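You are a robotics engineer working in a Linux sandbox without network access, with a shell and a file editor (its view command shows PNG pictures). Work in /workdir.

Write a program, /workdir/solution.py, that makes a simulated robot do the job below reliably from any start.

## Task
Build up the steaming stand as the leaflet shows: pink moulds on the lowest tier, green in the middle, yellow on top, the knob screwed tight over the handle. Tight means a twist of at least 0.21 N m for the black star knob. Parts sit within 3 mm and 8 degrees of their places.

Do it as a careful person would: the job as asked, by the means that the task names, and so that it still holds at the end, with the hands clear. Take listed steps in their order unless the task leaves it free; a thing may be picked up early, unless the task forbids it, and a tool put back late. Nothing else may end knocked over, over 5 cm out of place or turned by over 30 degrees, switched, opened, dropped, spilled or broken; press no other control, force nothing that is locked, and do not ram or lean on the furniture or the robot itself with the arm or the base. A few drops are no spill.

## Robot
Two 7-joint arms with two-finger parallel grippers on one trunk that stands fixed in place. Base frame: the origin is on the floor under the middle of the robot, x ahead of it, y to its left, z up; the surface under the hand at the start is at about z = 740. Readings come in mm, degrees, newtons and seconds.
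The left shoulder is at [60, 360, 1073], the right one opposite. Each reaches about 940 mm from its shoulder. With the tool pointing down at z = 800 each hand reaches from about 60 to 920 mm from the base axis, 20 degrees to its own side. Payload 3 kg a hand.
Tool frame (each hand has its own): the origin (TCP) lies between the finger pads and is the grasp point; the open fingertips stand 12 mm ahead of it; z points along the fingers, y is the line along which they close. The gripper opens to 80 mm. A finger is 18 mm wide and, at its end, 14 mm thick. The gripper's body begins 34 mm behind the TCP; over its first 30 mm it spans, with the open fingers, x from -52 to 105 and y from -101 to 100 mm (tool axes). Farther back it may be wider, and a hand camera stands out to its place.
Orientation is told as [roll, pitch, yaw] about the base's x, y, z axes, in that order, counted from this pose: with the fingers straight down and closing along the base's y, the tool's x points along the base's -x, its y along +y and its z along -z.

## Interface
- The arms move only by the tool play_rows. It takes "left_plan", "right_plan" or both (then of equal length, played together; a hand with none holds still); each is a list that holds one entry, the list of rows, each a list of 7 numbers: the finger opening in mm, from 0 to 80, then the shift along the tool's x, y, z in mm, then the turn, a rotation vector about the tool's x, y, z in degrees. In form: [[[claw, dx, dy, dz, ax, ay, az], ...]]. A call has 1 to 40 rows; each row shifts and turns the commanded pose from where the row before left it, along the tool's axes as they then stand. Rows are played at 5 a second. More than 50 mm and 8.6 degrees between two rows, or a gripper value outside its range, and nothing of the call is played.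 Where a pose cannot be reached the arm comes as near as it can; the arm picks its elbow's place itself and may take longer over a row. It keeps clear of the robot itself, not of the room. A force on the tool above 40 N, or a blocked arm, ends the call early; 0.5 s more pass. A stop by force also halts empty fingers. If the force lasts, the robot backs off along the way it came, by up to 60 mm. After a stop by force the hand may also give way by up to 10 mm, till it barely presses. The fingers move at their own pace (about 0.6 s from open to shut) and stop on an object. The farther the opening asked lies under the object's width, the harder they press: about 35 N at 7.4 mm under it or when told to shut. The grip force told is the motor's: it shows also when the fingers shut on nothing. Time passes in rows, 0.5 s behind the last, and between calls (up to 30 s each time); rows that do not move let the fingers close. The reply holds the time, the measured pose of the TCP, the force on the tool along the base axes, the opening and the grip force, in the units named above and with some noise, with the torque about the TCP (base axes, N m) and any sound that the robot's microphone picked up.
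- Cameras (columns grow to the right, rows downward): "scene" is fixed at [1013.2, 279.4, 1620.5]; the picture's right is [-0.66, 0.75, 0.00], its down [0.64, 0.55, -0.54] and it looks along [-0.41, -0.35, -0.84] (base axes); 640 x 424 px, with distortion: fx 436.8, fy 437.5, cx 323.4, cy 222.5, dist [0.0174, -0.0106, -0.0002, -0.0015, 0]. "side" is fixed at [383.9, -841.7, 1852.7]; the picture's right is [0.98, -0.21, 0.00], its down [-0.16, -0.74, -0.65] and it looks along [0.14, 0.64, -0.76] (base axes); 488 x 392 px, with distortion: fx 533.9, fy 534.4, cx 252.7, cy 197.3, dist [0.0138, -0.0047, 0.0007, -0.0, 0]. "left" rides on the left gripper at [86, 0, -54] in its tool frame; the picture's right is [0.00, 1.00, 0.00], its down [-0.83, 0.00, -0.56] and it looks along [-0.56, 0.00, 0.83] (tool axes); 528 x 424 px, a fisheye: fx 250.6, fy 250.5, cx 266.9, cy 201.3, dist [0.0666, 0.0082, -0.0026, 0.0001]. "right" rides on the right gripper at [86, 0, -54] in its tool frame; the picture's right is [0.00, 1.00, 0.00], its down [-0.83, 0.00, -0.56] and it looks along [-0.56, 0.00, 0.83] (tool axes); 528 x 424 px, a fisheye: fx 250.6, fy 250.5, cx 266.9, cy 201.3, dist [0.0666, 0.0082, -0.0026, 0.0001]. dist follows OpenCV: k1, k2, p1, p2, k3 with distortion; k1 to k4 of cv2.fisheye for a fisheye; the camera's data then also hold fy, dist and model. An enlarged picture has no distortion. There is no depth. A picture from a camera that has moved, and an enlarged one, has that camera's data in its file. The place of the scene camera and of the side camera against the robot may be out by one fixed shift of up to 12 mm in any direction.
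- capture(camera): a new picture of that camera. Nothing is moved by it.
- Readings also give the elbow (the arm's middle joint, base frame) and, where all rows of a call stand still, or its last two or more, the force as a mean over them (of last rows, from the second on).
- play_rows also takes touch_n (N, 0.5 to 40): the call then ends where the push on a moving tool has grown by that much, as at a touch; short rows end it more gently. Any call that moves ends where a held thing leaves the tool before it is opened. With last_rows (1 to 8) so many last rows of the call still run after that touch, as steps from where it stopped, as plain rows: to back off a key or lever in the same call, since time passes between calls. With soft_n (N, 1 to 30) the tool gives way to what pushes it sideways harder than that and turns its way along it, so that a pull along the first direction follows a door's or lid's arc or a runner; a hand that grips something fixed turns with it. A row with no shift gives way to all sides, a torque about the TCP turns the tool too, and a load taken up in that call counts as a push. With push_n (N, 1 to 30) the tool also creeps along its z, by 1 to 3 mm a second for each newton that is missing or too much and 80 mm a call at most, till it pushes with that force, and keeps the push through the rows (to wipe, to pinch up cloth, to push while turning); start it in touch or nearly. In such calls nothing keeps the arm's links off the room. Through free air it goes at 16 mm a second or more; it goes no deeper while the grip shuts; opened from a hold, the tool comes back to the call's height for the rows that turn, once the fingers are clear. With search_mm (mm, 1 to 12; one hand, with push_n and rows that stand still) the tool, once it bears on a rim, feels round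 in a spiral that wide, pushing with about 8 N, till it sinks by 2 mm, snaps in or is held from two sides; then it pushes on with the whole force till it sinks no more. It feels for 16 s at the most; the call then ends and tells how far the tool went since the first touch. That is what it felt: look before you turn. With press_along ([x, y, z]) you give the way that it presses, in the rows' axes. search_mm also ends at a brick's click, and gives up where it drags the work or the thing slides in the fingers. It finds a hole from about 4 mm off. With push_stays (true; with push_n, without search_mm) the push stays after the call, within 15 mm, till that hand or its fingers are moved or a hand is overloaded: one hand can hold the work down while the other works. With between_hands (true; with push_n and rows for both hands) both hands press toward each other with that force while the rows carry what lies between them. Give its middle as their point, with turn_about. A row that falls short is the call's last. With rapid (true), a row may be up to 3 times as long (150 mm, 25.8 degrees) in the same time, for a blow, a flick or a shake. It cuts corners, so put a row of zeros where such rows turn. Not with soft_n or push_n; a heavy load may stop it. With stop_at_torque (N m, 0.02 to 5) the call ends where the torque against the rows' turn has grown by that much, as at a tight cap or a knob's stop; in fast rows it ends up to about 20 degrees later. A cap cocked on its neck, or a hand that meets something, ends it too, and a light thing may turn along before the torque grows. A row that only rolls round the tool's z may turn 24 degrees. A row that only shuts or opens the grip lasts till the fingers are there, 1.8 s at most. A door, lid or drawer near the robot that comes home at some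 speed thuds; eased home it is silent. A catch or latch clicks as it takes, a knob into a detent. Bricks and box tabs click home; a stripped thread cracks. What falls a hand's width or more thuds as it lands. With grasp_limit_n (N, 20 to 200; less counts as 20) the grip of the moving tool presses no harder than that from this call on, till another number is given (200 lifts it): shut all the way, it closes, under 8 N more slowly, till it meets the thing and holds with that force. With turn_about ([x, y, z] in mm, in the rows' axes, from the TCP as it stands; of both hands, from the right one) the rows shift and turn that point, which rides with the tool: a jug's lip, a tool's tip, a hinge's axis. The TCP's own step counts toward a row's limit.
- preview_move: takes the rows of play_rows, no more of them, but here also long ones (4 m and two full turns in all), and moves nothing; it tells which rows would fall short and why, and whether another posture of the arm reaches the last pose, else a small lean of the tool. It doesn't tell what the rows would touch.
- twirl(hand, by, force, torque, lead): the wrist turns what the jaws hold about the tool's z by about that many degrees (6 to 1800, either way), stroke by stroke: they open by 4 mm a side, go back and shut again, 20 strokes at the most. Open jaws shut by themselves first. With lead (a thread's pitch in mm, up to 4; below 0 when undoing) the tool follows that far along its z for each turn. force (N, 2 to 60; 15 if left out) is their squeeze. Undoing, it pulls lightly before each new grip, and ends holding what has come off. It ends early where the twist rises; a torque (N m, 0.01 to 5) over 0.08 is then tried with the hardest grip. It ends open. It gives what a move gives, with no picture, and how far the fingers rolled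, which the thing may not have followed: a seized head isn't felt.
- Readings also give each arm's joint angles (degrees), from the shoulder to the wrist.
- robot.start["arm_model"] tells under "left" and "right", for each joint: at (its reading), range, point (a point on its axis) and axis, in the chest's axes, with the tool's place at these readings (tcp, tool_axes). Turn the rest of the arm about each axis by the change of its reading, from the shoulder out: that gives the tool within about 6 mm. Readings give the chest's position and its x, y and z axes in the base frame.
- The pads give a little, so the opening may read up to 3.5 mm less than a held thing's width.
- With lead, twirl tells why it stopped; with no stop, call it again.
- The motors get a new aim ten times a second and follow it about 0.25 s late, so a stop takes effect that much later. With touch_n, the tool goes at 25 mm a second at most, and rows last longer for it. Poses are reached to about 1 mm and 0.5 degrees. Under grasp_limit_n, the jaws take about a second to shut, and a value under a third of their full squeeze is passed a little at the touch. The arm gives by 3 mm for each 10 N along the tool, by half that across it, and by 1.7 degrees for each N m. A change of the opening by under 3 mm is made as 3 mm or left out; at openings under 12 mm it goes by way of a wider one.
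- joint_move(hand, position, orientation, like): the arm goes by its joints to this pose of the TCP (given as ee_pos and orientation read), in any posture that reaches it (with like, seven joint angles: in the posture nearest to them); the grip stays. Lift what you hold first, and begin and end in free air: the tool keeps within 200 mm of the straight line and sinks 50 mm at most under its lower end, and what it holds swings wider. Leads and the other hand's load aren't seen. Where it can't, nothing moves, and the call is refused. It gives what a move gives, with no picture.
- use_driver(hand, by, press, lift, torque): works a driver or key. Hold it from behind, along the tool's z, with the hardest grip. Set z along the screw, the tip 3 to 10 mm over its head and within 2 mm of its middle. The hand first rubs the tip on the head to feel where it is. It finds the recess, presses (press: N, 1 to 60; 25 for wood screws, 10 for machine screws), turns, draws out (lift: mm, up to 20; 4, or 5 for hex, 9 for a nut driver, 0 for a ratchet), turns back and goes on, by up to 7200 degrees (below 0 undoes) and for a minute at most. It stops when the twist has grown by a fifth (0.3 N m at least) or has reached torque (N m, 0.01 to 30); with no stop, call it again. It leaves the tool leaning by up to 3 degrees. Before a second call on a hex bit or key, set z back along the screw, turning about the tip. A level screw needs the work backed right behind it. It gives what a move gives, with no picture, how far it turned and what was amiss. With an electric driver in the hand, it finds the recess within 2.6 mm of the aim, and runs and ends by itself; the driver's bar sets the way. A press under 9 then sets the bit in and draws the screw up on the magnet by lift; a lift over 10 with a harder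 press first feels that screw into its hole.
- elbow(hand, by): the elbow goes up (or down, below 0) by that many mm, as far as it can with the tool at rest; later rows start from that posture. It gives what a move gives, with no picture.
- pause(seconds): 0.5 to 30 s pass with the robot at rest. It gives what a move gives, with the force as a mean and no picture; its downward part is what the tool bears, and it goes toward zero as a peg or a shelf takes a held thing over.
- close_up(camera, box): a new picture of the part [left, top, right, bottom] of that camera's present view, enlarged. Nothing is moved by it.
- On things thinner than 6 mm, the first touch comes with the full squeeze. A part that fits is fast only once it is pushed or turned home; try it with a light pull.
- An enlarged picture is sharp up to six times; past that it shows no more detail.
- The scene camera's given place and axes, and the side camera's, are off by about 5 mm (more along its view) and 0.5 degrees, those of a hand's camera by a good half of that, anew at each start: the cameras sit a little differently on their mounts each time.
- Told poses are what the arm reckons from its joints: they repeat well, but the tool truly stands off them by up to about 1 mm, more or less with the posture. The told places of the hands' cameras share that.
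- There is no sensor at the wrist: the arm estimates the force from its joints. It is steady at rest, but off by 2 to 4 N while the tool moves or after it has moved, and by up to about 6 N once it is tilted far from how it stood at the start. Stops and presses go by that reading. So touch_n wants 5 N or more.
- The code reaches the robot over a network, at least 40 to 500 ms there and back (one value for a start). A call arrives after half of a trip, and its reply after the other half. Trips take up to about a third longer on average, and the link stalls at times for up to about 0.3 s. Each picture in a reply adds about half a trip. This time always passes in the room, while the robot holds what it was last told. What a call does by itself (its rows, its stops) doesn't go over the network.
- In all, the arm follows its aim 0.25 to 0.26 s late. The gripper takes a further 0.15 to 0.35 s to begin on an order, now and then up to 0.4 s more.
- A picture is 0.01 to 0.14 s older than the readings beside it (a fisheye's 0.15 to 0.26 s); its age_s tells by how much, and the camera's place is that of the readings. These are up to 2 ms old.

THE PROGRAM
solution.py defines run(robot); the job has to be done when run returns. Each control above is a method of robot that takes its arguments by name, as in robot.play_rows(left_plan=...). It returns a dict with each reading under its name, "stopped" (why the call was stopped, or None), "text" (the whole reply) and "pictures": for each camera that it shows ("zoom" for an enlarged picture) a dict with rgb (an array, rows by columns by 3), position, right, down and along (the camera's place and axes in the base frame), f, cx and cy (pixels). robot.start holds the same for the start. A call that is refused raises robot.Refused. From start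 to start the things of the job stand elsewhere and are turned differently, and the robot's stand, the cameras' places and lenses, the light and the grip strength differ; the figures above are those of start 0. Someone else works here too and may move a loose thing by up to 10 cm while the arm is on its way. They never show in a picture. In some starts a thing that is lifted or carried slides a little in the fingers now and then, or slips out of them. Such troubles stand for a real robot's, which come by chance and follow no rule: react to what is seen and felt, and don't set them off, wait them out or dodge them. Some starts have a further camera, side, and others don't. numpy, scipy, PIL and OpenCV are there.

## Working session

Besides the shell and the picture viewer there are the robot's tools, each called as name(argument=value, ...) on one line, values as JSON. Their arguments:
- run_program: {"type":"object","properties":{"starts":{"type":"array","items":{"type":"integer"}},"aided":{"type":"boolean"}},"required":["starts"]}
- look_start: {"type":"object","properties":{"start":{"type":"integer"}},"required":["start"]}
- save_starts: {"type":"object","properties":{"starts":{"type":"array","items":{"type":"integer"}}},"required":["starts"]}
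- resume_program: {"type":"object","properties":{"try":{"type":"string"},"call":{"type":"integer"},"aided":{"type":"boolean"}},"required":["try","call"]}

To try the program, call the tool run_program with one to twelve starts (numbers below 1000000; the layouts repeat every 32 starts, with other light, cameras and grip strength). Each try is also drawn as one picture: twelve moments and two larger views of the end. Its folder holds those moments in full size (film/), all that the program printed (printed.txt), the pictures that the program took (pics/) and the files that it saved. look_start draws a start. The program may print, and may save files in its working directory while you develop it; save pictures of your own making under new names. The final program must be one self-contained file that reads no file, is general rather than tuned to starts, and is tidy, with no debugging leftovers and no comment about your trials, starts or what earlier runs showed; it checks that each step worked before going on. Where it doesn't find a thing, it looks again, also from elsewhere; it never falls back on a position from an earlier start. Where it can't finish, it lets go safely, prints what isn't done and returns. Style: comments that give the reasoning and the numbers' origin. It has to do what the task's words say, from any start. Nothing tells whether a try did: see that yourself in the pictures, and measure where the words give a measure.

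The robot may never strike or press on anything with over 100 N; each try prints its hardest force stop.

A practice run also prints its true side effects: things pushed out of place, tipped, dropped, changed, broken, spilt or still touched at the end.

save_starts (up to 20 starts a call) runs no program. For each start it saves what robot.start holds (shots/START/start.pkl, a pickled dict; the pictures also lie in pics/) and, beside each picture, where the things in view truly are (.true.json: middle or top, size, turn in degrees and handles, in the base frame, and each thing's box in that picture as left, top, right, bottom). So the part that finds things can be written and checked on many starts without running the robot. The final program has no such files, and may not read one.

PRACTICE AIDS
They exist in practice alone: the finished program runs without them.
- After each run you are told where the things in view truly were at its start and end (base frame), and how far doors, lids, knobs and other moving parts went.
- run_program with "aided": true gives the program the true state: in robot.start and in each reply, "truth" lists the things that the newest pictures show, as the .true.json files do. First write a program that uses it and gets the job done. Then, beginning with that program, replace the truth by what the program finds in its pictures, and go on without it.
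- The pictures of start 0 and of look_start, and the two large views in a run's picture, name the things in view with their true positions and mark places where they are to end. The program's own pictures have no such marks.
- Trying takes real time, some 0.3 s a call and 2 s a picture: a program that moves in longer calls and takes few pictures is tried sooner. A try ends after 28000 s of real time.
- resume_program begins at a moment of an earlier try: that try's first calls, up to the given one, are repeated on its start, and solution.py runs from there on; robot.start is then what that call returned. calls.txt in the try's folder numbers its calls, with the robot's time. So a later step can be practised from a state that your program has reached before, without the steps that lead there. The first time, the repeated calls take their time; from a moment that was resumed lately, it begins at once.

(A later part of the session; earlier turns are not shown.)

```bash
cd /workdir; sed -n 420,860p dev/src/40_job.py
```

```text
        """Measures how the part sits in the fingers, in which it may have slid or swung."""
        part = hand.carried()
        view = view or hand.look(part.points(OUTLINES[part.kind][:, :3]))
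        slid, swung = (fit(view, [part], spread, (), hand.pose[3]) for spread in ((4, 1, 8, 1, 1.5, 4), (10, 1, 14, 1, 25, 8)))
        found = swung if swung.match > slid.match + 0.12 else slid
        if found.match < SURE[part.kind]:
            raise Blocked(f"the {part.name} does not sit in the fingers as it should")
        hand.hold(found.thing)

    def release(self, hand, height=HOVER):
        """Opens the fingers and lifts them clear; returns the part as it was let go."""
        part = hand.carried()
        hand.held = None
        hand.grip(GRASPS[part.kind].opening)
        hand.move(raised(hand.pose, height))
        return part

    def set_down(self, hand, places):
        """Puts the held part on the table, at the first of the places that the hand can reach."""
        for place in places:
            if np.isfinite(self.best_marks(hand, [(hand.held, 0)], place, 15, self.obstacles())[0]):
                self.approach(hand, hand.held, place, 15, HOVER)
                hand.move(raised(hand.nearest(hand.poses_for(hand.held, place, 15)), -1), touch_n=TOUCH)
                part = self.release(hand)
                self.loose.append(place.moved(axes=turn(z=part.yaw)))
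                return
        raise Blocked(f"there is no room to put down the {hand.held.name}")

    # ----- Putting on -----

    def seat_mould(self, hand, seat):
        """Brings the held mould just over its ring, measuring both anew before each move, and lets it in."""
        tier = self.top()[0]
        ring = (seat.at - tier.at) @ tier.axes
        self.approach(hand, hand.held, seat, 10, 45)
        for _ in range(5):
            view = hand.look(np.vstack([circle(80, tier.at[2], 12, tier.at),
                                        hand.carried().points(circle(36, MOULD_H, 12))]))
            self.see_held(hand, view)
            self.see_stand(view, [hand.carried()])
            seat.at = tier.points(ring)
            off = hand.carried().at - seat.at
            log("mould off", off)
            pose = hand.nearest(hand.poses_for(hand.held, seat, 10))
            # The foot has a millimetre of play in the ring.
            if off[2] < MOULD_FOOT + 4 and np.hypot(*off[:2]) < 1.1:
                break
            hand.move(raised(pose, MOULD_FOOT + 1), touch_n=TOUCH)
        else:
            raise Blocked(f"the {seat.name} cannot be brought over its ring")
        # The held mould's rounded rim makes it seem 0.7 mm lower than it is. It is let go a
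        # millimetre above its seat, unless it has to press a tipped tier back level.
        tipped = tier is not self.stand[1] and len(self.top()) == 2
        hand.move(raised(pose, LANDING), touch_n=TOUCH)
        # The joints lag by 0.4 mm at random, so making up for all of the last lag would overshoot.
        lag = hand.pose - raised(pose, LANDING)
        hand.move(raised(pose, -0.7 if tipped else 0.4) + 0.4 * lag, step=GENTLE, touch_n=TOUCH)
        log("mould end", hand.carried().at - seat.at)
        self.release(hand)
        view = hand.look(circle(95, tier.at[2] + 10, 12, tier.at))
        self.see_stand(view, [seat])
        self.stand.append(seat.moved(tier.points(ring)))
        if not all(seems_seated(view, mould, self.others(mould)) for mould in self.top()[1:]):
            raise Blocked(f"a {seat.name} does not seem to sit in its ring")

    def see_post(self, hand):
        post = self.stand[0]
        view = hand.look(np.vstack([circle(12, post.at[2] + z, 8, post.at) for z in (POST_TOP, STUD_TOP)]))
        # The two hands' cameras may disagree by 5 mm.
        fits = [fit(view, start, (4, 4, 0, 0, 0, 4), self.others(post)) for start in ([post], sweep(view, [post], 9, [0]))]
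        found = max(fits, key=lambda each: each.match)
        if found.match < SURE["post"]:
            raise Blocked("the post is no longer where it was seen")
        self.follow(post, found.thing)

    def line_up(self, hand):
        """Brings the held part's hole just over the stud; returns the pose that has it in its place."""
        kind, post = hand.held.kind, self.stand[0]
        grasp, seat = GRASPS[kind], self.seats(kind, "")[0]
        above = TABLE + STUD_TOP + 12 - seat.at[2]
        poses = hand.poses_for(hand.held, seat, grasp.seat_period)
        # First the hand stands aside, so that its camera sees the stud through a ring or past the part.
        aside = raised(poses, above)
        for pose in aside:
            eye = pose[:3] + tool_axes(pose) @ hand.eye
            windows = hand.carried(pose).points(grasp.windows)
            ray = windows[np.linalg.norm(windows - eye, axis=1).argmin()] - eye
            pose[:2] += post.at[:2] - (eye + ray * (TABLE + STUD_TOP - eye[2]) / ray[2])[:2]
        marks = np.minimum(*(hand.rate(these, grasp.opening, self.obstacles()) for these in (poses, aside)))
        if not hand.go(aside, marks - 0.01 * np.abs(poses[:, 3] - hand.pose[3]), self.obstacles(), poses):
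            raise Blocked(f"the {hand.side} arm finds no way to the post with the {kind}")
        self.see_held(hand)
        self.see_post(hand)
        pose = hand.nearest(hand.poses_for(hand.held, self.seats(kind, "")[0], grasp.seat_period))
        hand.move(raised(pose, above), raised(pose, above - 8))
        return pose

    def lower(self, hand, stop, enough):
        """Takes the held part down over the post to `stop` above its place, or at least to `enough`."""
        for _ in range(3):
            pose = self.line_up(hand)
            # The holes leave half a millimetre of play. Where the part comes to bear on the stud or on
            # the post's shoulder instead, it is rubbed there in growing circles until it drops in.
            for radius in (0, 0.7, 1.3, 1.9):
                if radius:
                    hand.rub(radius)
                hand.move(raised(pose, stop), touch_n=TOUCH)
                log("left", radius, hand.pose[2] - pose[2])
                if hand.pose[2] < pose[2] + enough:
                    return
            hand.move(raised(hand.pose, TABLE + STUD_TOP + 12 - hand.carried().at[2]))
        raise Blocked(f"the {hand.held.name} does not go down the post")

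    def confirm(self, hand, part):
        """Looks whether the part that was just let go sits at its height on the post."""
        seat = self.seats(part.kind, "")[0].moved(axes=turn(z=part.yaw))
        view = hand.look(seat.points(1.2 * OUTLINES[part.kind][:, :3]))
        found = fit(view, [seat], (4, 4, 4, 2, 2, 8), self.others())
        log("on", found.match, found.thing.at - seat.at, found.thing.lean, wrap(found.thing.yaw - self.stand[0].yaw, 90))
        if found.match < SURE[part.kind] or found.thing.at[2] > seat.at[2] + 2.8:
            raise Blocked(f"the {part.name} does not sit on the post")
        self.stand.append(seat.moved(np.r_[found.thing.at[:2], seat.at[2]], turn(z=found.thing.yaw)))

    def slide_on(self, hand):
        """Puts the held tier or handle on the square post."""
        self.lower(hand, LANDING, 8)  # it may have slid 5 mm down in the fingers
        hand.move(raised(hand.pose, -2 * LANDING), step=GENTLE, touch_n=TOUCH)
        log("slid", hand.carried().at - self.seats(hand.held.kind, "")[0].at)
        self.confirm(hand, self.release(hand, TABLE + STUD_TOP + 30 - hand.pose[2]))

    def wrench(self, hand, angle):
        """Shuts the fingers hard on the knob and turns it slowly; returns whether the twist rose. The push stays."""
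        room = hand.roll_room()[int(angle < 0)]
        hand.move(np.r_[hand.pose[:3], hand.pose[3] + np.sign(angle) * max(abs(angle) + 45 - room, 0), 0])
        hand.grip(0)
        if abs(hand.width - GRASPS["knob"].width) > 4:
            raise Blocked("the knob is no longer between the fingers")
        return hand.play(np.vstack([still(3), rolls(angle, 5)]), stop_at_torque=0.3 if angle > 0 else 0.6, **PUSH)

    def tighten(self, hand):
        """Gives the knob a firm turn and lets it go; True if it is then tight."""
        bears = self.wrench(hand, 110)
        if bears:  # from here the twist grows by 0.014 N m a degree
            hand.play(still(4), **PUSH)
            twist = hand.mean_twist(**PUSH)
        hand.ease()
        hand.grip(GRASPS["knob"].opening)
        if not bears:
            return False
        # The same roll with open fingers tells how much of that reading was the wrist's own friction.
        hand.play(rolls(-16))
        free = hand.mean_twist()
        log("twist", twist, free)
        return twist - free > TIGHT

    def let_be(self, hand):
        """Counts the held knob as part of the stand, so that nothing tries to lift it off its thread."""
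        self.stand.append(hand.carried())
        hand.held = None

    def screw_down(self, hand):
        """Screws the held knob, which is on its thread, down until it is tight."""
        self.let_be(hand)
        # The quick strokes stop short, because they would jolt the stand once the knob bears.
        for _ in range(5):
            if self.thread > 60:
                self.thread -= hand.twirl(min(self.thread - 45, 1000))
        hand.grip(GRASPS["knob"].opening)
        # These slow strokes are enough for the whole thread, should the quick ones have slipped.
        if not any(self.tighten(hand) for _ in range(22)):
            raise Blocked("the knob does not get tight")
        hand.move(raised(hand.pose, 40))
        self.confirm(hand, self.stand.pop())
        self.tight = True

    # ----- Putting right -----

    def unscrew(self, hand):
        """Turns the held knob off its thread."""
        in_hand, self.tight = hand.held, False
        self.let_be(hand)
        hand.grip(GRASPS["knob"].opening)
        self.wrench(hand, -50)
        hand.ease()
        hand.grip(GRASPS["knob"].opening)
        for _ in range(5):
            self.thread += hand.twirl(-1000)
            if hand.width < GRASPS["knob"].width + 2:  # it ends holding what has come off
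                hand.grip(0)
                self.stand.pop()
                hand.held = in_hand
                return
        raise Blocked("the knob does not come off")

    def relay(self, thing):
        """Moves the thing to a roomy place on the table within reach of both hands; False if it cannot be taken."""
        mounted = thing in self.stand
        plan = self.choose([thing], self.free_places(thing), rough=not mounted)
        if not plan:
            return False
        _, place, hand, held = plan
        self.pick(hand, thing, held)
        if mounted and thing.kind == "knob":
            self.unscrew(hand)
        if self.from_post(thing) < STUD_R:
            hand.move(raised(hand.pose, TABLE + STUD_TOP + 12 - hand.carried().at[2]))
        self.set_down(hand, [place] + self.free_places(thing))
        self.tried.pop()
        return True

    def make_way(self, thing):
        """Sets the stand aside if it is the stand that keeps the arms from the thing, and if that helps."""
        ways, stand = grips(thing.kind, rough=True), np.vstack([part.cylinders() for part in self.stand])
        if self.stand[-1].kind == "handle" or np.isfinite(self.best_hand(thing, ways, stand)[1]):
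            return False
        plans = []
        for shift in circle(ASIDE, 0, 16) - self.aside:
            moved = stand + np.r_[shift, 0, 0]
            in_the_way = [other for other in self.loose if apart(other.cylinders(), moved) < 5]
            obstacles = np.vstack([moved, self.obstacles(thing, *in_the_way, *self.stand)])
            plans.append((self.best_hand(thing, ways, obstacles)[1] - 4 * len(in_the_way), shift, in_the_way))
        mark, shift, in_the_way = max(plans, key=lambda plan: plan[0])
        if not np.isfinite(mark) or not all(self.relay(other) for other in in_the_way):
            return False
        self.carry_stand(shift)
        return True

    def carry_stand(self, shift):
        """Lifts the stand a little by the top of its post, and sets it down that far away."""
        post, grasp, ways = self.stand[0], GRASPS["post"], grips("post")
        hand, held = self.best_hand(post, ways, self.obstacles(post))[0], ways[0][0]
        self.use(hand)
        hand.claw = grasp.opening
        self.approach(hand, held, post, grasp.period, HOVER, post)
        self.see_post(hand)
        pose = hand.nearest(hand.poses_for(held, post, grasp.period))
        self.clasp(hand, post, pose, POST - 4.5)
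        goal = pose + np.r_[shift, 0, 0]
        hand.travel([raised(pose, 2 * LANDING), raised(goal, 2 * LANDING)])
        hand.move(goal, step=GENTLE)
        hand.grip(grasp.opening)
        hand.move(raised(goal, HOVER))
        self.aside += shift
        self.follow(post, post.moved(post.at + shift))
        self.see_post(hand)

    def reach_for(self, mould):
        """Travels above the best grip on a mould that lies anyhow; returns the hand and that pose."""
        floors = [part.at[2] + RING_H for part in self.stand if part.kind == "tier" and self.from_post(mould) < 100]
        floor, plans = max([TABLE] + [z for z in floors if z < mould.waist[2]]), []
        for hand in self.hands:
            poses = np.array([[*mould.waist, yaw, tilt] for yaw in hand.yaws(7) for tilt in TILTS])
            axes = tool_axes(poses)
            poses[:, 2] = np.maximum(poses[:, 2], floor + 2.5 + 9 * np.abs(axes[:, 2, ::2]).sum(1))
            poses[:, :3] -= 3 * axes[..., 2]
            # The fingers should shut across the mould's axis, and a tilt that the hand can take should right it.
            x, y, z = (mould.axes[:, 2] @ axes).T
            askew, upright = np.degrees([np.arcsin(np.abs(y).clip(0, 1)), np.arctan2(x, -z)])
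            marks = hand.rate(poses, GRASPS["mould"].opening, self.obstacles(mould)) - 0.7 * askew.clip(0, 35)
            marks -= 0.4 * (np.abs(upright - upright.clip(TILTS[0], TILTS[-1])) - 15).clip(0)
            plans.append((hand, poses, self.varied(marks)))
        for hand, poses, marks in sorted(plans, key=lambda plan: -plan[2].max()):
            if np.isfinite(marks.max()):
                self.use(hand)
                hand.claw = GRASPS["mould"].opening
                if hand.go(raised(poses, HOVER), marks, self.obstacles(), poses):
                    return hand, poses[np.abs(raised(poses, HOVER) - hand.pose).sum(1).argmin()]
        raise Blocked(f"no grip can take the {mould.name} from where it lies")

    def right(self, stray):
        """Puts a mould that is astray on the table, as upright as it can. From its head that takes two goes."""
        self.loose.remove(stray)
        mould = self.locate(stray.waist, stray.colour)
        if not mould:
            raise Blocked(f"the {stray.name} is no longer where it was seen")
        self.loose.append(mould)
        if not mould.astray:
            return
        hand, pose = self.reach_for(mould)
        log("right", pose, "axis in tool", mould.axes[:, 2] @ tool_axes(pose))
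        self.clasp(hand, mould, pose, MOULD_H - 4.5)
        self.forget(mould)
        hand.hold(mould)
        if mould.waist[2] < self.top()[0].at[2] and self.from_post(mould) < 125:  # out from under the rings first
            outward = (mould.at - self.stand[0].at)[:2] * (125 / self.from_post(mould) - 1)
            hand.move(hand.pose + np.r_[outward, 4, 0, 0], touch_n=TOUCH)
        # Taken across its axis, the mould has turned square to the fingers. It is put down as if it
        # were an upright one that stood on its lowest point.
        axis = hand.held.axes[:, 2] * (1, hand.width < 1.8 * MOULD_R, 1)
        hand.held = lying(mould.colour, hand.held.waist, axis / np.linalg.norm(axis))
        pose = np.r_[np.zeros(4), np.clip(np.degrees(np.arctan2(axis[0], -axis[2])), TILTS[0], TILTS[-1])]
        bottom, back = hand.carried(pose).cylinders()[:, 3].min(), tool_axes(pose).T
        hand.held = hand.held.moved(back @ (0, 0, bottom), back)
        self.set_down(hand, self.free_places(hand.carried()))
        self.loose[-1] = lying(mould.colour, self.loose[-1].waist, (1, 0, 0))  # astray until it is seen standing
        if self.from_post(mould) < 100:
            self.inspect()

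    # ----- The whole job -----

    def fetch(self, kind, colour):
        """Takes a part of that kind in a grip that can put it on; returns the hand and the seat."""
        things = [thing for thing in self.loose if thing.key == (kind, colour)]
        if not things:
            raise Blocked(f"no {Thing(kind, np.zeros(3), colour=colour).name} can be found")
        plan = self.choose(things, self.seats(kind, colour))
        if not plan:
            # Bring the part to a better place or, failing that, a neighbour that is in the way.
            neighbours = [other for other in self.loose if 0 < np.linalg.norm(other.at - things[0].at) < 160]
            if any(self.relay(thing) for thing in things + neighbours):
                things = [thing for thing in self.loose if thing.key == (kind, colour)]
                plan = self.choose(things, self.seats(kind, colour))
        if not plan:
            raise Blocked(f"no grip can put the {things[0].name} on")
        thing, seat, hand, held = plan
        self.pick(hand, thing, held)
        return hand, seat

    def crowded(self, thing):
        """Whether the thing lies on the stand, or so close that the wide palm cannot get at it once that has grown."""
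        if not 100 < self.from_post(thing) < 230:
            return STUD_R < self.from_post(thing) <= 100
        level = COLOURS.index(thing.colour) if thing.colour else 1 if thing.kind == "tier" else 2
        tier = self.stand[1].moved(self.stand[1].at + (0, 0, level * HUB_H))
        grown = [self.stand[0], tier] + [Thing("mould", at) for at in tier.points(SEATS)]
        return self.best_hand(thing, grips(thing.kind), np.vstack([part.cylinders() for part in grown]))[1] < 11

    def put_on(self, kind, colour):
        for thing in list(self.loose):
            if thing in self.loose and self.crowded(thing) and not self.relay(thing) and self.make_way(thing):
                self.relay(thing)
        hand, seat = self.fetch(kind, colour)
        if kind == "mould":
            self.seat_mould(hand, seat)
        elif kind == "knob":
            self.lower(hand, 0, THREAD + 4)
            self.thread, self.tight = 360 * TURNS, False
            self.screw_down(hand)
        else:
            self.slide_on(hand)

    def advance(self):
        """Takes the next step: puts right what has gone wrong, from the top down, or else goes on with the leaflet."""
        stray = max((thing for thing in self.loose if thing.astray), key=lambda thing: thing.waist[2], default=None)
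        last = self.stand[-1]
        if stray and (self.in_order() or stray.waist[2] > last.at[2]):
            return self.right(stray)
        if not self.in_order():
            if not self.relay(last):
                raise Blocked(f"no grip can take the {last.name} off again")
        elif self.needed():
            self.put_on(*LEAFLET[len(self.stand) - 2])
        else:  # the knob is on, but the screwing was cut short
            plan = self.choose([last], [last])
            if not plan:
                raise Blocked("no grip can turn the knob")
            self.pick(plan[2], last, plan[3])
            self.screw_down(plan[2])
        # A full tier is checked before it is covered, and so is one that has just been uncovered.
        if (len(self.top()) == 5 or last.kind == "tier" and last not in self.stand) and not self.inspect():
            raise Blocked("a mould has left its ring")

    def free_hands(self):
        """Lifts the hands above the post, and puts down what they hold."""
        for hand in self.hands:
            if not hand.held and hand.claw == 0:
                hand.grip(min(hand.width + 16, 80))
            if hand.pose[2] < TABLE + STUD_TOP + 50:
                hand.move(np.r_[hand.pose[:2], TABLE + STUD_TOP + 60, hand.pose[3:]])
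            if hand.held:
                self.search_stand(hand.look())
                self.set_down(hand, self.free_places(hand.carried()))
            hand.claw = 80.0
        if self.setbacks in (2, 4):  # an awkward posture may be to blame
            for hand in self.hands:
                self.park(hand)
                hand.reset()

    def take_stock(self):
        """Finds the stand and every part that is not yet on it."""
        if self.setbacks or not any(self.search_stand(View(hand.lens, hand)) for hand in self.hands):
            self.find_stand()
        for hand in self.hands[::-1]:
            if not hand.mount.any():
                self.calibrate(hand)
        if self.span:
            self.inspect()
        self.survey(self.stand[0].at if self.span else None)

    def build(self):
        """Puts on part after part; returns what stopped it for good, or None when all are on."""
        for _ in range(ATTEMPTS):
            try:
                if self.setbacks:
                    self.free_hands()
                if self.setbacks or not self.span:
                    self.take_stock()
                if self.tight and not self.needed():
                    return None
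                self.advance()
                self.setbacks, self.tried = 0, []
            except (Blocked, self.robot.Refused) as reason:
                print(f"Setback: {reason}.")
                self.setbacks += 1
                if self.setbacks > PATIENCE:
                    return reason
        return "parts keep coming off again"

    def leave(self):
        """Takes both hands, empty, clear of the stand."""
        for _ in range(2):
            try:
                self.free_hands()
                for hand in self.hands:
                    self.park(hand)
                return
            except (Blocked, self.robot.Refused) as reason:
                print(f"Setback: {reason}.")


def log(*a):
    pass


def run(robot):
    job = Job(robot)
    reason = job.build()
    job.leave()
    if reason:
        left = ", ".join(f"{count} x {colour} {kind}".replace("  ", " ")
                         for (kind, colour), count in job.needed().items())
        print(f"Not done, because {reason}. Still to go on: {left}.")
    else:
        print("Done: all parts are on the stand, and the knob is tight.")
```

```bash
cd /workdir; cat dev/src/10_parts.py; cat dev/tails/debug.py; cat dev/tails/t7.py; cat dev/ev.sh; cat dev/jolts.py
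```

```text
"""Builds up the steaming stand in the leaflet's order.

Four pink moulds, a tier, four green moulds, a tier, four yellow moulds, the handle, the knob.
Every part is found in the hand cameras' pictures, looked at again just before it is gripped,
measured in the fingers just before it is set down, and checked once it is let go.
Units are mm, degrees and newtons; places are in the robot's base frame.
"""
from collections import Counter
from dataclasses import dataclass, field, replace

import cv2
import numpy as np
from scipy.optimize import least_squares, linear_sum_assignment
from scipy.spatial.transform import Rotation

# ---------------------------------------------------------------------------------------------
# The parts. Sizes are measured from enlarged pictures; heights count from a part's underside.
# ---------------------------------------------------------------------------------------------
TABLE = 740.0
WORKSPACE = ((240, -620), (970, 620))  # the corners of the part of the table that the hands can work on
COLOURS = ("pink", "green", "yellow")  # lowest tier first
LEAFLET = (4 * [("mould", "pink")] + [("tier", "")] + 4 * [("mould", "green")] + [("tier", "")]
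           + 4 * [("mould", "yellow")] + [("handle", ""), ("knob", "")])

MOULD_R, MOULD_H, MOULD_FOOT = 27.0, 26.0, 9.0  # the foot hangs through the ring
WAIST = (MOULD_FOOT + MOULD_H) / 2  # the middle of its wide part
RING_IN, RING_OUT, RING_H = 22.9, 31.0, 3.0
RINGS = 40.0 * np.array([[1, 1], [-1, 1], [-1, -1], [1, -1]])  # on the square post's diagonals
SEATS = np.c_[RINGS, np.full(4, RING_H - MOULD_FOOT)]  # of the moulds on a tier
HUB_R, HUB_H, HOLE = 11.0, 46.0, 11.2
FOOT_R, FOOT_H, LOWEST_TIER = 70.0, 12.0, 28.0  # the lowest tier is fixed to the stand
POST, POST_TOP, STUD_R, STUD_TOP, PITCH = 10.0, 179.0, 4.0, 195.0, 1.25
HANDLE_L, HANDLE_W, HANDLE_H, HANDLE_R = 110.0, 17.7, 13.4, 12.8
KNOB_R, KNOB_H, KNOB_LOBES, KNOB_COLLAR = 16.0, 19.9, 8, 6.7
TURNS = 6  # the knob sinks over the stud by itself, all but this last part of its way
THREAD = TURNS * PITCH


def turn(x=0.0, y=0.0, z=0.0):
    """The rotation matrix of a rotation vector in degrees."""
    return Rotation.from_rotvec([x, y, z], degrees=True).as_matrix()


def wrap(angle, period=360.0):
    return (angle + period / 2) % period - period / 2


def circle(radius, z, count, centre=(0.0, 0.0)):
    angle = np.arange(count) * 2 * np.pi / count
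    return np.stack([centre[0] + radius * np.cos(angle), centre[1] + radius * np.sin(angle),
                     np.full(count, float(z))], -1)


@dataclass(eq=False)
class Thing:
    """A part: its kind, the middle of its underside and its axes (columns)."""
    kind: str
    at: np.ndarray
    axes: np.ndarray = field(default_factory=lambda: np.eye(3))
    colour: str = ""

    @property
    def key(self):
        return self.kind, self.colour

    @property
    def name(self):
        return f"{self.colour} {self.kind}".strip()

    @property
    def yaw(self):
        return np.degrees(np.arctan2(self.axes[1, 0], self.axes[0, 0]))

    @property
    def lean(self):
        return np.degrees(np.arccos(np.clip(self.axes[2, 2], -1, 1)))

    @property
    def waist(self):
        return self.points([0, 0, WAIST])

    @property
    def astray(self):
        """For a part that is off its place: whether it is a mould that does not stand on the table."""
        return self.kind == "mould" and (self.lean > 8 or self.at[2] > TABLE + 4)

    def points(self, local):
        return self.at + np.asarray(local, float) @ self.axes.T

    def moved(self, at=None, axes=None):
        return replace(self, at=self.at if at is None else np.array(at, float),
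                       axes=self.axes if axes is None else axes)

    def flipped(self):
        return lying(self.colour, self.waist, -self.axes[:, 2])

    def cylinders(self):
        """The part as upright cylinders, rows of x, y, radius, bottom, top."""
        local = np.array(SOLIDS[self.kind])
        low = self.points(np.c_[local[:, :2], local[:, 3]])
        high = self.points(np.c_[local[:, :2], local[:, 4]])
        rise = local[:, 2] * np.sin(np.radians(self.lean))
        return np.c_[(low + high)[:, :2] / 2, local[:, 2],
                     np.minimum(low, high)[:, 2] - rise, np.maximum(low, high)[:, 2] + rise]


def lying(colour, waist, axis):
    """The mould that has its waist there and its axis that way."""
    axes = np.linalg.svd(np.array([axis], float))[2][[1, 2, 0]].T
    axes[:, 2] = axis
    return Thing("mould", waist - WAIST * axes[:, 2], axes, colour)


SOLIDS = {
    "mould": [(0, 0, MOULD_R, MOULD_FOOT, MOULD_H), (0, 0, RING_IN - 1, 0, MOULD_FOOT)],
    "tier": [(0, 0, HUB_R, 0, HUB_H)] + [(x, y, RING_OUT, 0, RING_H) for x, y in RINGS],
    "post": [(0, 0, FOOT_R, 0, FOOT_H), (0, 0, POST / 2 ** 0.5, 0, POST_TOP), (0, 0, STUD_R, 0, STUD_TOP)],
    "handle": [(x, 0, HANDLE_R, 0, HANDLE_H) for x in (-46, -30, -15, 0, 15, 30, 46)],
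    "knob": [(0, 0, KNOB_R, 0, KNOB_H)],
}


import time as _time, pickle as _pickle, os as _os
from PIL import Image as _Image
np.set_printoptions(suppress=True,precision=2,linewidth=170)
_LOG=open('log.txt','w');_N=[0];_C=[0];_T=[0.0];_QUIET=[0]
def log(*a):
    _print(*[round(float(x),2) if isinstance(x,(float,np.floating)) else x for x in a],file=_LOG,flush=True)
_print=print
def print(*a):
    _print(f'[{_T[0]:.0f}s c{_C[0]}]',*a);log('PRINT',*a)
    if _R and 'truth' in _R[0].start:
        r=_R[0]._r.capture(camera='scene');_C[0]+=1;_Image.fromarray(r['pictures']['scene']['rgb']).save(f'setback{_C[0]}.png')
        log('TRUTH','; '.join(f"{x['name'].replace(' nest mould','')} {[int(v) for v in x['centre']]} t{x.get('tilt')}" for x in r['truth']))
_R=[]
def _tt(t): return (t.kind,t.at,t.axes,t.colour)
def _dump(name,view,things,spread,others,bearing):
    h=view.hand
    _pickle.dump((view.picture,view.tool,h.side,h.mount,h.bias,h.brown,[_tt(t) for t in things],spread,[_tt(t) for t in others],bearing),open(name,'wb'))
_fit=fit
def fit(view,things,spread,others=(),bearing=0.0,**k):
    f=_fit(view,things,spread,others,bearing,**k)
    raw=view.picture.get('model')=='fisheye'
    if raw and _QUIET[0]: return f
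    _N[0]+=1;n=_N[0]
    log(f'fit {n}',view.hand.side,things[0].name,len(things),'m',float(f.match),'s',float(f.sight),'at',f.thing.at,'yaw',float(f.thing.yaw),'lean',float(f.thing.lean),'d',f.thing.at-things[0].at)
    im=(255*(view.rgb/255.)**0.75).astype(np.uint8).copy()
    for u,w in view.project(view.outline(f.things,others)[0]):
        if abs(u)<3000 and abs(w)<3000: cv2.circle(im,(int(u*8),int(w*8)),8,(255,0,0),-1,cv2.LINE_AA,3)
    cv2.putText(im,f'{n} {things[0].name} {f.match:.2f} {f.sight:.2f}',(4,34),0,0.6,(0,255,255),1,cv2.LINE_AA)
    _Image.fromarray(im).save(f'fit{n:03d}.jpg',quality=85)
    _dump(f'fit{n:03d}.pkl',view,things,spread,others,bearing)
    return f
_review=Job.review
def _r(self,view):
    _N[0]+=1;n=_N[0];_dump(f'view{n:03d}.pkl',view,self.loose,None,self.stand,0)
    _QUIET[0]=1;t=_time.process_time();_review(self,view);_QUIET[0]=0
    log(f'view {n}',view.hand.side,view.eye,'missing',self.missing(),'cpu',_time.process_time()-t)
Job.review=_r
_play=Hand.play
def _p(self,rows,**o):
    r='?'
    try: r=_play(self,rows,**o);return r
    finally: log(f'  play c{_C[0]}',self.side,len(rows),{k:v for k,v in o.items() if k!='press_along'} or '','->',self.pose,'w',float(self.width),'F',self.force,'J',np.round(self.joints).astype(int),(r or '')[:230].replace('the force on the tool changed by as much as was asked; the commanded pose now lies on','TOUCH@').split('@')[0])
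Hand.play=_p
_move=Hand.move
def _m(self,*goals,**o):
    P=[self.pose]
    for g in goals:
        c=g-P[-1];P+=list(np.linspace(P[-1],g,int(max(np.linalg.norm(c[:3])/20,np.hypot(*c[3:])/8))+2)[1:])
    pred=self.arm.follow(self.joints,np.array(P)[None])[0][0,-1]
    r=_move(self,*goals,**o)
    if not r and goals and (np.abs(pred-self.joints).max()>8 or np.abs(goals[-1]-self.pose).max()>2): log('   PRED',np.round(pred-self.joints),'miss',self.pose-goals[-1])
    return r
Hand.move=_m
_W={}
_SEEN={}
def _moves(T):
    for x in T:
        c=np.array(x['centre'],float);old=_SEEN.setdefault(x['name'],[])
        if c[2]>770 and 'base' not in x['name']: continue
        d=min([np.linalg.norm(c-o) for o in old],default=0)
        if d>5 or not old:
            if old and ('mould' not in x['name'] or len(old)>=4) and ('tier' not in x['name'] or len(old)>=2): log(f'   NEWPLACE c{_C[0]} t={_T[0]:.0f}',x['name'],c,'tilt',x.get('tilt'),'nearest old',float(d))
            old.append(c)
def _watch(T):
    _moves(T)
    b=[x for x in T if 'base' in x['name']]
    if not b: return
    c=np.array(b[0]['centre']);out=[];bad=''
    for x in T:
        d=np.array(x['centre'])-c
        if np.hypot(*d[:2])>85 or x is b[0] or x['centre'][2]<770: continue
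        n=x['name'].split()[0 if 'mould' in x['name'] else -1]
        if 'mould' in x['name']:
            dz=x['centre'][2]-dict(pink=775,green=821,yellow=867)[n]
            if dz>15: continue
            a=np.degrees(np.arctan2(d[1],d[0]))-b[0]['yaw'];q=int(a%360//90);key=(n,q)
            dy=wrap(x['yaw']-b[0]['yaw']-_W.get(key,x['yaw']-b[0]['yaw']));_W[key]=x['yaw']-b[0]['yaw']
            if abs(dz)>2.5 or x['tilt']>6: bad=' BAD'
            if abs(dy)>2.5 or abs(dz)>2.5 or x['tilt']>6: out.append(f"{n[0]}{q}:dz{dz:.0f} t{x['tilt']} dyaw{dy:.0f}")
        elif np.hypot(*d[:2])<5: out.append(f"{n}:z{x['centre'][2]:.0f} t{x['tilt']} y{wrap(x['yaw']-b[0]['yaw'],90):.0f}")
    log(f'   WATCH c{_C[0]}{bad} base',c[:2],b[0]['yaw'],' | '.join(out))
class _Robot:
    def __init__(s,r): s._r=r;s.start=r.start;s.Refused=r.Refused;s.last=None;s.n=0;s.t0=_time.time()
    def __getattr__(s,k):
        f=getattr(s._r,k)
        def g(**a):
            s.n+=1
            if s.n>1400 or _time.time()-s.t0>2200: raise SystemExit('guard: too long')
            _C[0]+=1;r=f(**a);_T[0]=r.get('clock',_T[0]);s.last=r
            if k not in('play_rows','capture','close_up') or 'search_mm' in a or 'stop_at_torque' in a: log('   CALL',k,{x:y for x,y in a.items() if 'plan' not in x},'|',r['stopped'],'|',' '.join(l for l in r['text'].split('\n') if not l.startswith(('left_','right_','chest','clock')))[:500])
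            if k in('capture','close_up') and 'truth' in r: _watch(r['truth'])
            snd=[l for l in r['text'].split('\n') if 'sound' in l.lower() or 'heard' in l.lower()]
            if snd: log('   SOUND',snd)
            return r
        return g
def _state(J):
    return dict(stand=[_tt(t) for t in J.stand],loose=[_tt(t) for t in J.loose],span=J.span,setbacks=J.setbacks,thread=J.thread,tight=J.tight,
                hands=[{k:(_tt(v) if isinstance(v,Thing) else v.__dict__ if k=='arm' else v) for k,v in h.__dict__.items() if k!='robot'} for h in J.hands])
def _restore(robot,path):
    S=_pickle.load(open(path,'rb'));J=Job.__new__(Job);J.robot=robot;J.span=S['span'];J.setbacks=S.get('setbacks',0);J.tried=[];J.aside=0.0;J.thread=S.get('thread',0);J.tight=S.get('tight',False)
    J.stand=[Thing(*t) for t in S['stand']];J.loose=[Thing(*t) for t in S['loose']];J.hands=[]
    for d in S['hands']:
        h=Hand.__new__(Hand);h.__dict__.update(d);h.robot=robot
        h.arm=Linkage.__new__(Linkage);h.arm.__dict__.update(d['arm']);h.held=d['held'] and Thing(*d['held']);J.hands.append(h)
    _C[0]=int(path.split('state')[-1].split('.')[0])
    return J
def _mark(name):
    f=getattr(Job,name)
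    def g(self,*a,**k):
        _pickle.dump(_state(self),open(f'state{_C[0]}.pkl','wb'))
        log(f'== {name} c{_C[0]} t={_T[0]:.0f}',*[(x.name,x.at) if isinstance(x,Thing) else x.side if isinstance(x,Hand) else x for x in a[:2]])
        return f(self,*a,**k)
    setattr(Job,name,g)
for _n in ('advance','free_hands','pick','screw_down','slide_on','relay','inspect','right','locate','unscrew','carry_stand'): _mark(_n)
_run=run
def run(robot):
    _R.append(_Robot(robot));_moves(robot.start.get('truth',[]));_run(_R[0])
def _peek(label):
    if _R and 'truth' in _R[0].start:
        r=_R[0].capture(camera='scene');log('PEEK',label,[(x['centre'],x['yaw'],x['tilt'],{k:v for k,v in x.items() if k not in('name','centre','yaw','tilt','size','box','foot_top_z')}) for x in r['truth'] if 'knob' in x['name']])
def _after(cls,name):
    f=getattr(cls,name)
    def g(self,*a,**k):
        r=f(self,*a,**k);_peek(name);return r
    setattr(cls,name,g)
_after(Hand,'twirl');_after(Job,'tighten')
_around=Job.around
def _a(self,point,distance,reach):
    S=_around(self,point,distance,reach);h=S.views[0].hand
    T=_R[0].capture(camera='scene')['truth'] if 'truth' in _R[0].start else []
    _pickle.dump(dict(views=[(v.picture,v.tool) for v in S.views],hand=(h.side,h.mount,h.bias,h.brown),middle=point,reach=reach,stand=[_tt(t) for t in self.stand],loose=[_tt(t) for t in self.loose],truth=T),open(f'shapes{_C[0]}.pkl','wb'))
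    log('   AROUND',f'shapes{_C[0]}',[(int(np.degrees(np.arctan2(*(v.eye-point)[1::-1]))),int(np.degrees(np.arccos((v.eye-point)[2]/np.linalg.norm(v.eye-point))))) for v in S.views],
        '; '.join(f"{x['name'].split()[0]} {[int(v) for v in x['centre']]} t{x.get('tilt')}" for x in T if 'mould' in x['name'] and x['tilt']>5 and np.linalg.norm(np.array(x['centre'])-point)<reach+30))
    return S
Job.around=_a
PATIENCE=3

def run(robot):
    robot=_Robot(robot);J=_restore(robot,'/workdir/runs/040_start8/state309.pkl')
    h=[h for h in J.hands if h.held][0]
    J.lower(h,0,THREAD+4);h.held=None
    _news(robot,'start')
    for by,force in [(360,3)]*4+[(-360,3)]*3+[(360,2)]*3+[(-360,6)]*3+[(360,6)]*3:
        t=_T[0];r=robot.twirl(hand=h.side,by=by,force=force,lead=1.25*np.sign(by));h.read(r)
        _say(by,force,f't{_T[0]-t:.0f}',h.pose,h.width,h.force,_B[0],r['stopped'],' '.join(l for l in r['text'].split('\n') if not l.startswith(('left_','right_','chest','clock','left j')))[:200])
        _news(robot,'')
#!/bin/bash
# ev.sh RUNDIR : the steps on the loose tiers with what the truth showed
grep -E "WATCH|mould end|^== (adv|sli|ins|rel|scr)|PRINT|SOUND|^left|^slid|^twist|^twirl|^PEEK" $1/log.txt | awk '/slide_on/{f=1} f' | sed 's/base \[[^]]*\] [-0-9.]*//; s/tier:/T/g; s/WATCH//; s/ t=.*//' | grep -vE "BAD.*[gy][0-3]:dz(9|10|11|12) t[012] dyaw0" | grep -v "== adv" | awk '{k=$0; sub(/c[0-9]+/,"",k); gsub(/ dyaw0/,"",k)} k!=p {print} {p=k}' | cut -c1-170
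import re,glob,sys
for d in sorted(glob.glob('runs/0[2-9]*')):
    if len(sys.argv)>1 and d[5:8]<sys.argv[1]: continue
    try: L=open(d+'/log.txt').read().split('\n')
    except: continue
    step='';out=[];tw=[];state=set();n=0
    for l in L:
        if l.startswith('== '):
            w=l.split()[1]
            if w=='pick': step='pick '+l.split("('")[1].split("'")[0]
            elif w in('screw_on','screw_down','unscrew','right'): step=w
        m=re.search(r"CALL twirl.*'by': ([-0-9.]+).*?'force': ([0-9.]+)",l)
        if m: tw.append(f"{float(m[1]):.0f}/{m[2]}");step='twirl'+str(len(tw))
        if 'stop_at_torque' in l and 'CALL' in l: step='tighten'
        if 'WATCH' in l:
            spun=[x for x in re.findall(r"([gy]\d):dz(-?\d+) t(\d+) dyaw(-?\d+)",l) if abs(int(x[1]))<3 and abs(int(x[3]))>3 and step.startswith(('tw','ti','scr'))]
            bad={x[0] for x in re.findall(r"([gy]\d):dz(-?\d+) t(\d+)",l) if int(x[2])>6}
            if bad-state: out.append(f"JOLT@{step}")
            elif spun: out.append(f"spun@{step}")
            state|=bad
    if tw or out: print(d[5:],' '.join(tw),'|',' '.join(out[:5]))
```

```bash
cd /workdir; python3 dev/jolts.py 036 | cut -c1-220 | head -70; ls runs/042_start8 | head; grep -vE "^fit|WATCH|^  play" runs/042_start8/printed.txt | cut -c1-250 | head -50
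```

```text
040_start1  | JOLT@pick green mould
040_start5  | JOLT@tighten
040_start8  | JOLT@tighten
040_start9  | JOLT@pick green mould JOLT@tighten
041_start8  | JOLT@tighten
042_start8 360/3 360/3 360/3 360/3 -360/3 -360/3 -360/3 360/2 360/2 360/2 -360/6 -360/6 -360/6 360/6 360/6 360/6 | 
043_start11 1800/3 1119/3 209/3 | JOLT@pick green mould JOLT@twirl3
043_start12 1800/3 1319/3 419/3 | 
043_start13 1800/3 1269/3 379/3 | 
043_start6 1800/3 1199/3 299/3 | spun@twirl3
045_start15 1000/3 1000/3 1000/3 1000/3 1000/3 1000/3 1000/3 1000/3 1000/3 1000/3 1000/3 1000/3 1000/3 1000/3 1000/3 1000/3 1000/3 1000/3 1000/3 1000/3 1000/3 1000/3 1000/3 1000/3 1000/3 1000/3 1000/3 1000/3 1000/3 1000/
045_start17 1000/3 1000/3 1000/3 1000/3 711/3 176/3 148/3 148/3 148/3 148/3 | JOLT@pick yellow mould JOLT@pick yellow mould JOLT@pick yellow mould JOLT@twirl1
045_start19 1000/3 1000/3 1000/3 1000/3 1000/3 1000/3 1000/3 1000/3 1000/3 1000/3 1000/3 1000/3 1000/3 1000/3 1000/3 1000/3 1000/3 1000/3 1000/3 1000/3 1000/3 1000/3 1000/3 1000/3 1000/3 1000/3 1000/3 1000/3 1000/3 1000/
045_start21 1000/3 1000/3 1000/3 1000/3 1000/3 1000/3 1000/3 1000/3 1000/3 1000/3 | 
046_start17 1000/3 1000/3 115/3 | JOLT@ JOLT@pick yellow mould
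047_start22 1000/3 1000/3 115/3 | 
047_start24 1000/3 1000/3 245/3 -1000/3 -1000/3 -1000/3 | JOLT@twirl3
047_start27 1000/3 1000/3 185/3 | 
047_start4 1000/3 1000/3 145/3 -1000/3 -1000/3 | JOLT@twirl2 spun@tighten JOLT@twirl4 spun@twirl5
calls.txt
exp.txt
film
film.png
fit001.jpg
fit001.pkl
fit002.jpg
fit002.pkl
fit003.jpg
fit003.pkl
```

```bash
cd /workdir; for s in 4 24; do echo "--- $s"; grep -nE "== (screw|unscrew)|CALL twirl|^twirl|PEEK|WATCH" runs/047_start$s/log.txt | awk '/screw_down/{f=1} f' | cut -c1-330 | head -24; done
```

```text
--- 4
1139:== screw_down c576 t=1180 right
1140:   CALL twirl {'hand': 'right', 'by': 1000.0, 'force': 3, 'lead': 1.25} | None | fingers rolled: 1000.0 strokes: 7
1141:twirl 45.1 {'stopped': None, 'clock': 1242.6, 'fingers rolled': 1000.0, 'strokes': 7}
1142:   WATCH c578 base [695. -39.] -90.0 tier:z883 t0 y1 | tier:z837 t0 y1 | handle:z913 t0 y0
1143:PEEK twirl []
1144:   CALL twirl {'hand': 'right', 'by': 1000.0, 'force': 3, 'lead': 1.25} | None | fingers rolled: 970.0 strokes: 6
1145:twirl 45.1 {'stopped': None, 'clock': 1304.7, 'fingers rolled': 970.0, 'strokes': 6}
1146:   WATCH c580 BAD base [695. -38.] -90.0 tier:z883 t0 y0 | g1:dz6 t26 dyaw-41 | g2:dz0 t0 dyaw24 | g3:dz6 t27 dyaw-3 | g0:dz0 t0 dyaw-4 | tier:z837 t0 y1 | handle:z913 t0 y0
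1147:PEEK twirl []
1148:   CALL twirl {'hand': 'right', 'by': 145.0, 'force': 3, 'lead': 1.25} | None | fingers rolled: 145.0 strokes: 3
1149:twirl 45.1 {'stopped': None, 'clock': 1327.4, 'fingers rolled': 145.0, 'strokes': 3}
1150:   WATCH c582 BAD base [695. -39.] -90.0 tier:z883 t0 y0 | g1:dz6 t26 dyaw0 | g3:dz6 t27 dyaw0 | tier:z837 t0 y1 | handle:z913 t0 y0
1151:PEEK twirl []
1181:   WATCH c610 BAD base [696. -36.] -99.0 tier:z883 t0 y-1 | g1:dz6 t22 dyaw-3 | g3:dz6 t27 dyaw-2 | g0:dz0 t0 dyaw-4 | tier:z837 t0 y0 | handle:z913 t0 y-1
1182:PEEK tighten []
1184:   WATCH c612 BAD base [696. -36.] -99.0 tier:z883 t0 y-1 | g1:dz6 t22 dyaw0 | g3:dz6 t27 dyaw0 | tier:z837 t0 y0 | handle:z913 t0 y-1
1189:   WATCH c614 BAD base [696. -36.] -99.0 tier:z883 t0 y-1 | g1:dz6 t22 dyaw0 | g3:dz6 t27 dyaw0 | tier:z837 t0 y0 | handle:z913 t0 y-1
1191:   WATCH c616 BAD base [696. -36.] -99.0 tier:z883 t0 y-1 | g1:dz6 t22 dyaw0 | g3:dz6 t27 dyaw0 | tier:z837 t0 y0 | handle:z913 t0 y-1
1193:   WATCH c618 BAD base [696. -36.] -99.0 tier:z883 t0 y-1 | g1:dz6 t22 dyaw0 | g3:dz6 t27 dyaw0 | tier:z837 t0 y0 | handle:z913 t0 y-1
1195:   WATCH c620 BAD base [696. -36.] -99.0 tier:z883 t0 y-1 | g1:dz6 t22 dyaw0 | g3:dz6 t27 dyaw0 | tier:z837 t0 y0 | handle:z913 t0 y-1
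1196:   WATCH c621 BAD base [696. -36.] -99.0 tier:z883 t0 y-1 | g1:dz6 t22 dyaw0 | g3:dz6 t27 dyaw0 | tier:z837 t0 y0 | handle:z913 t0 y-1
1219:   WATCH c624 BAD base [696. -36.] -99.0 tier:z883 t0 y-1 | g1:dz6 t22 dyaw0 | g3:dz6 t27 dyaw0 | tier:z837 t0 y0 | handle:z913 t0 y-1
1227:   WATCH c625 BAD base [696. -36.] -99.0 tier:z883 t0 y-1 | g1:dz6 t22 dyaw0 | g3:dz6 t27 dyaw0 | tier:z837 t0 y0 | handle:z913 t0 y-1
1231:   WATCH c627 BAD base [696. -36.] -99.0 tier:z883 t0 y-1 | g1:dz6 t22 dyaw0 | g3:dz6 t27 dyaw0 | tier:z837 t0 y0 | handle:z913 t0 y-1
--- 24
702:== screw_down c351 t=862 right
703:   CALL twirl {'hand': 'right', 'by': 1000.0, 'force': 3, 'lead': 1.25} | None | stops so far: 1 fingers rolled: 990.0 strokes: 7
704:twirl 45.4 {'stopped': None, 'clock': 927.3, 'stops so far': 1, 'fingers rolled': 990.0, 'strokes': 7}
705:   WATCH c353 base [646. -28.] -93.0 tier:z837 t0 y-1 | tier:z883 t0 y0 | handle:z913 t0 y-1
706:PEEK twirl []
707:   CALL twirl {'hand': 'right', 'by': 1000.0, 'force': 3, 'lead': 1.25} | None | stops so far: 1 fingers rolled: 880.0 strokes: 6
708:twirl 45.4 {'stopped': None, 'clock': 993.0, 'stops so far': 1, 'fingers rolled': 880.0, 'strokes': 6}
709:   WATCH c355 base [646. -28.] -93.0 tier:z837 t0 y-1 | tier:z883 t0 y0 | handle:z913 t0 y-1
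710:PEEK twirl []
711:   CALL twirl {'hand': 'right', 'by': 245.0, 'force': 3, 'lead': 1.25} | None | stops so far: 1 fingers rolled: 245.0 strokes: 3
712:twirl 45.4 {'stopped': None, 'clock': 1022.8, 'stops so far': 1, 'fingers rolled': 245.0, 'strokes': 3}
713:   WATCH c357 BAD base [647. -28.] -93.0 tier:z837 t0 y-1 | g3:dz0 t0 dyaw-30 | g2:dz0 t0 dyaw-4 | g1:dz0 t0 dyaw30 | g0:dz9 t0 dyaw41 | tier:z883 t0 y-1 | y1:dz0 t0 dyaw9 | y0:dz5 t13 dyaw-14 | y2:dz9 t0 dyaw-52 | y3:dz6 t29 dyaw-42 | handle:z913 t0 y-1
714:PEEK twirl []
744:   WATCH c385 BAD base [649. -26.] -96.0 tier:z837 t0 y0 | g0:dz9 t0 dyaw0 | tier:z883 t0 y0 | y0:dz5 t13 dyaw0 | y2:dz9 t0 dyaw0 | y3:dz6 t29 dyaw0 | handle:z913 t0 y-1
745:PEEK tighten []
747:   WATCH c387 BAD base [649. -26.] -96.0 tier:z837 t0 y0 | g0:dz9 t0 dyaw0 | tier:z883 t0 y0 | y0:dz5 t13 dyaw0 | y2:dz9 t0 dyaw0 | y3:dz6 t29 dyaw0 | handle:z913 t0 y-1
752:   WATCH c389 BAD base [649. -26.] -96.0 tier:z837 t0 y0 | g0:dz9 t0 dyaw0 | tier:z883 t0 y0 | y0:dz5 t13 dyaw0 | y2:dz9 t0 dyaw0 | y3:dz6 t29 dyaw0 | handle:z913 t0 y-1
754:   WATCH c391 BAD base [649. -26.] -96.0 tier:z837 t0 y0 | g0:dz9 t0 dyaw0 | tier:z883 t0 y0 | y0:dz5 t13 dyaw0 | y2:dz9 t0 dyaw0 | y3:dz6 t29 dyaw0 | handle:z913 t0 y-1
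756:   WATCH c393 BAD base [649. -26.] -96.0 tier:z837 t0 y0 | g0:dz9 t0 dyaw0 | tier:z883 t0 y0 | y0:dz5 t13 dyaw0 | y2:dz9 t0 dyaw0 | y3:dz6 t29 dyaw0 | handle:z913 t0 y-1
758:   WATCH c395 BAD base [649. -26.] -96.0 tier:z837 t0 y0 | g0:dz9 t0 dyaw0 | tier:z883 t0 y0 | y0:dz5 t13 dyaw0 | y2:dz9 t0 dyaw0 | y3:dz6 t29 dyaw0 | handle:z913 t0 y-1
759:   WATCH c396 BAD base [649. -26.] -96.0 tier:z837 t0 y0 | g0:dz9 t0 dyaw0 | tier:z883 t0 y0 | y0:dz5 t13 dyaw0 | y2:dz9 t0 dyaw0 | y3:dz6 t29 dyaw0 | handle:z913 t0 y-1
792:   WATCH c399 BAD base [649. -26.] -96.0 tier:z837 t0 y0 | g0:dz9 t0 dyaw0 | tier:z883 t0 y0 | y0:dz5 t13 dyaw0 | y2:dz9 t0 dyaw0 | y3:dz6 t29 dyaw0 | handle:z913 t0 y-1
801:   WATCH c400 BAD base [649. -26.] -96.0 tier:z837 t0 y0 | g0:dz9 t0 dyaw0 | tier:z883 t0 y0 | y0:dz5 t13 dyaw0 | y2:dz9 t0 dyaw0 | y3:dz6 t29 dyaw0 | handle:z913 t0 y-1
805:   WATCH c402 BAD base [649. -26.] -96.0 tier:z837 t0 y0 | g0:dz9 t0 dyaw0 | tier:z883 t0 y0 | y0:dz5 t13 dyaw0 | y2:dz9 t0 dyaw0 | y3:dz6 t29 dyaw0 | handle:z913 t0 y-1
```

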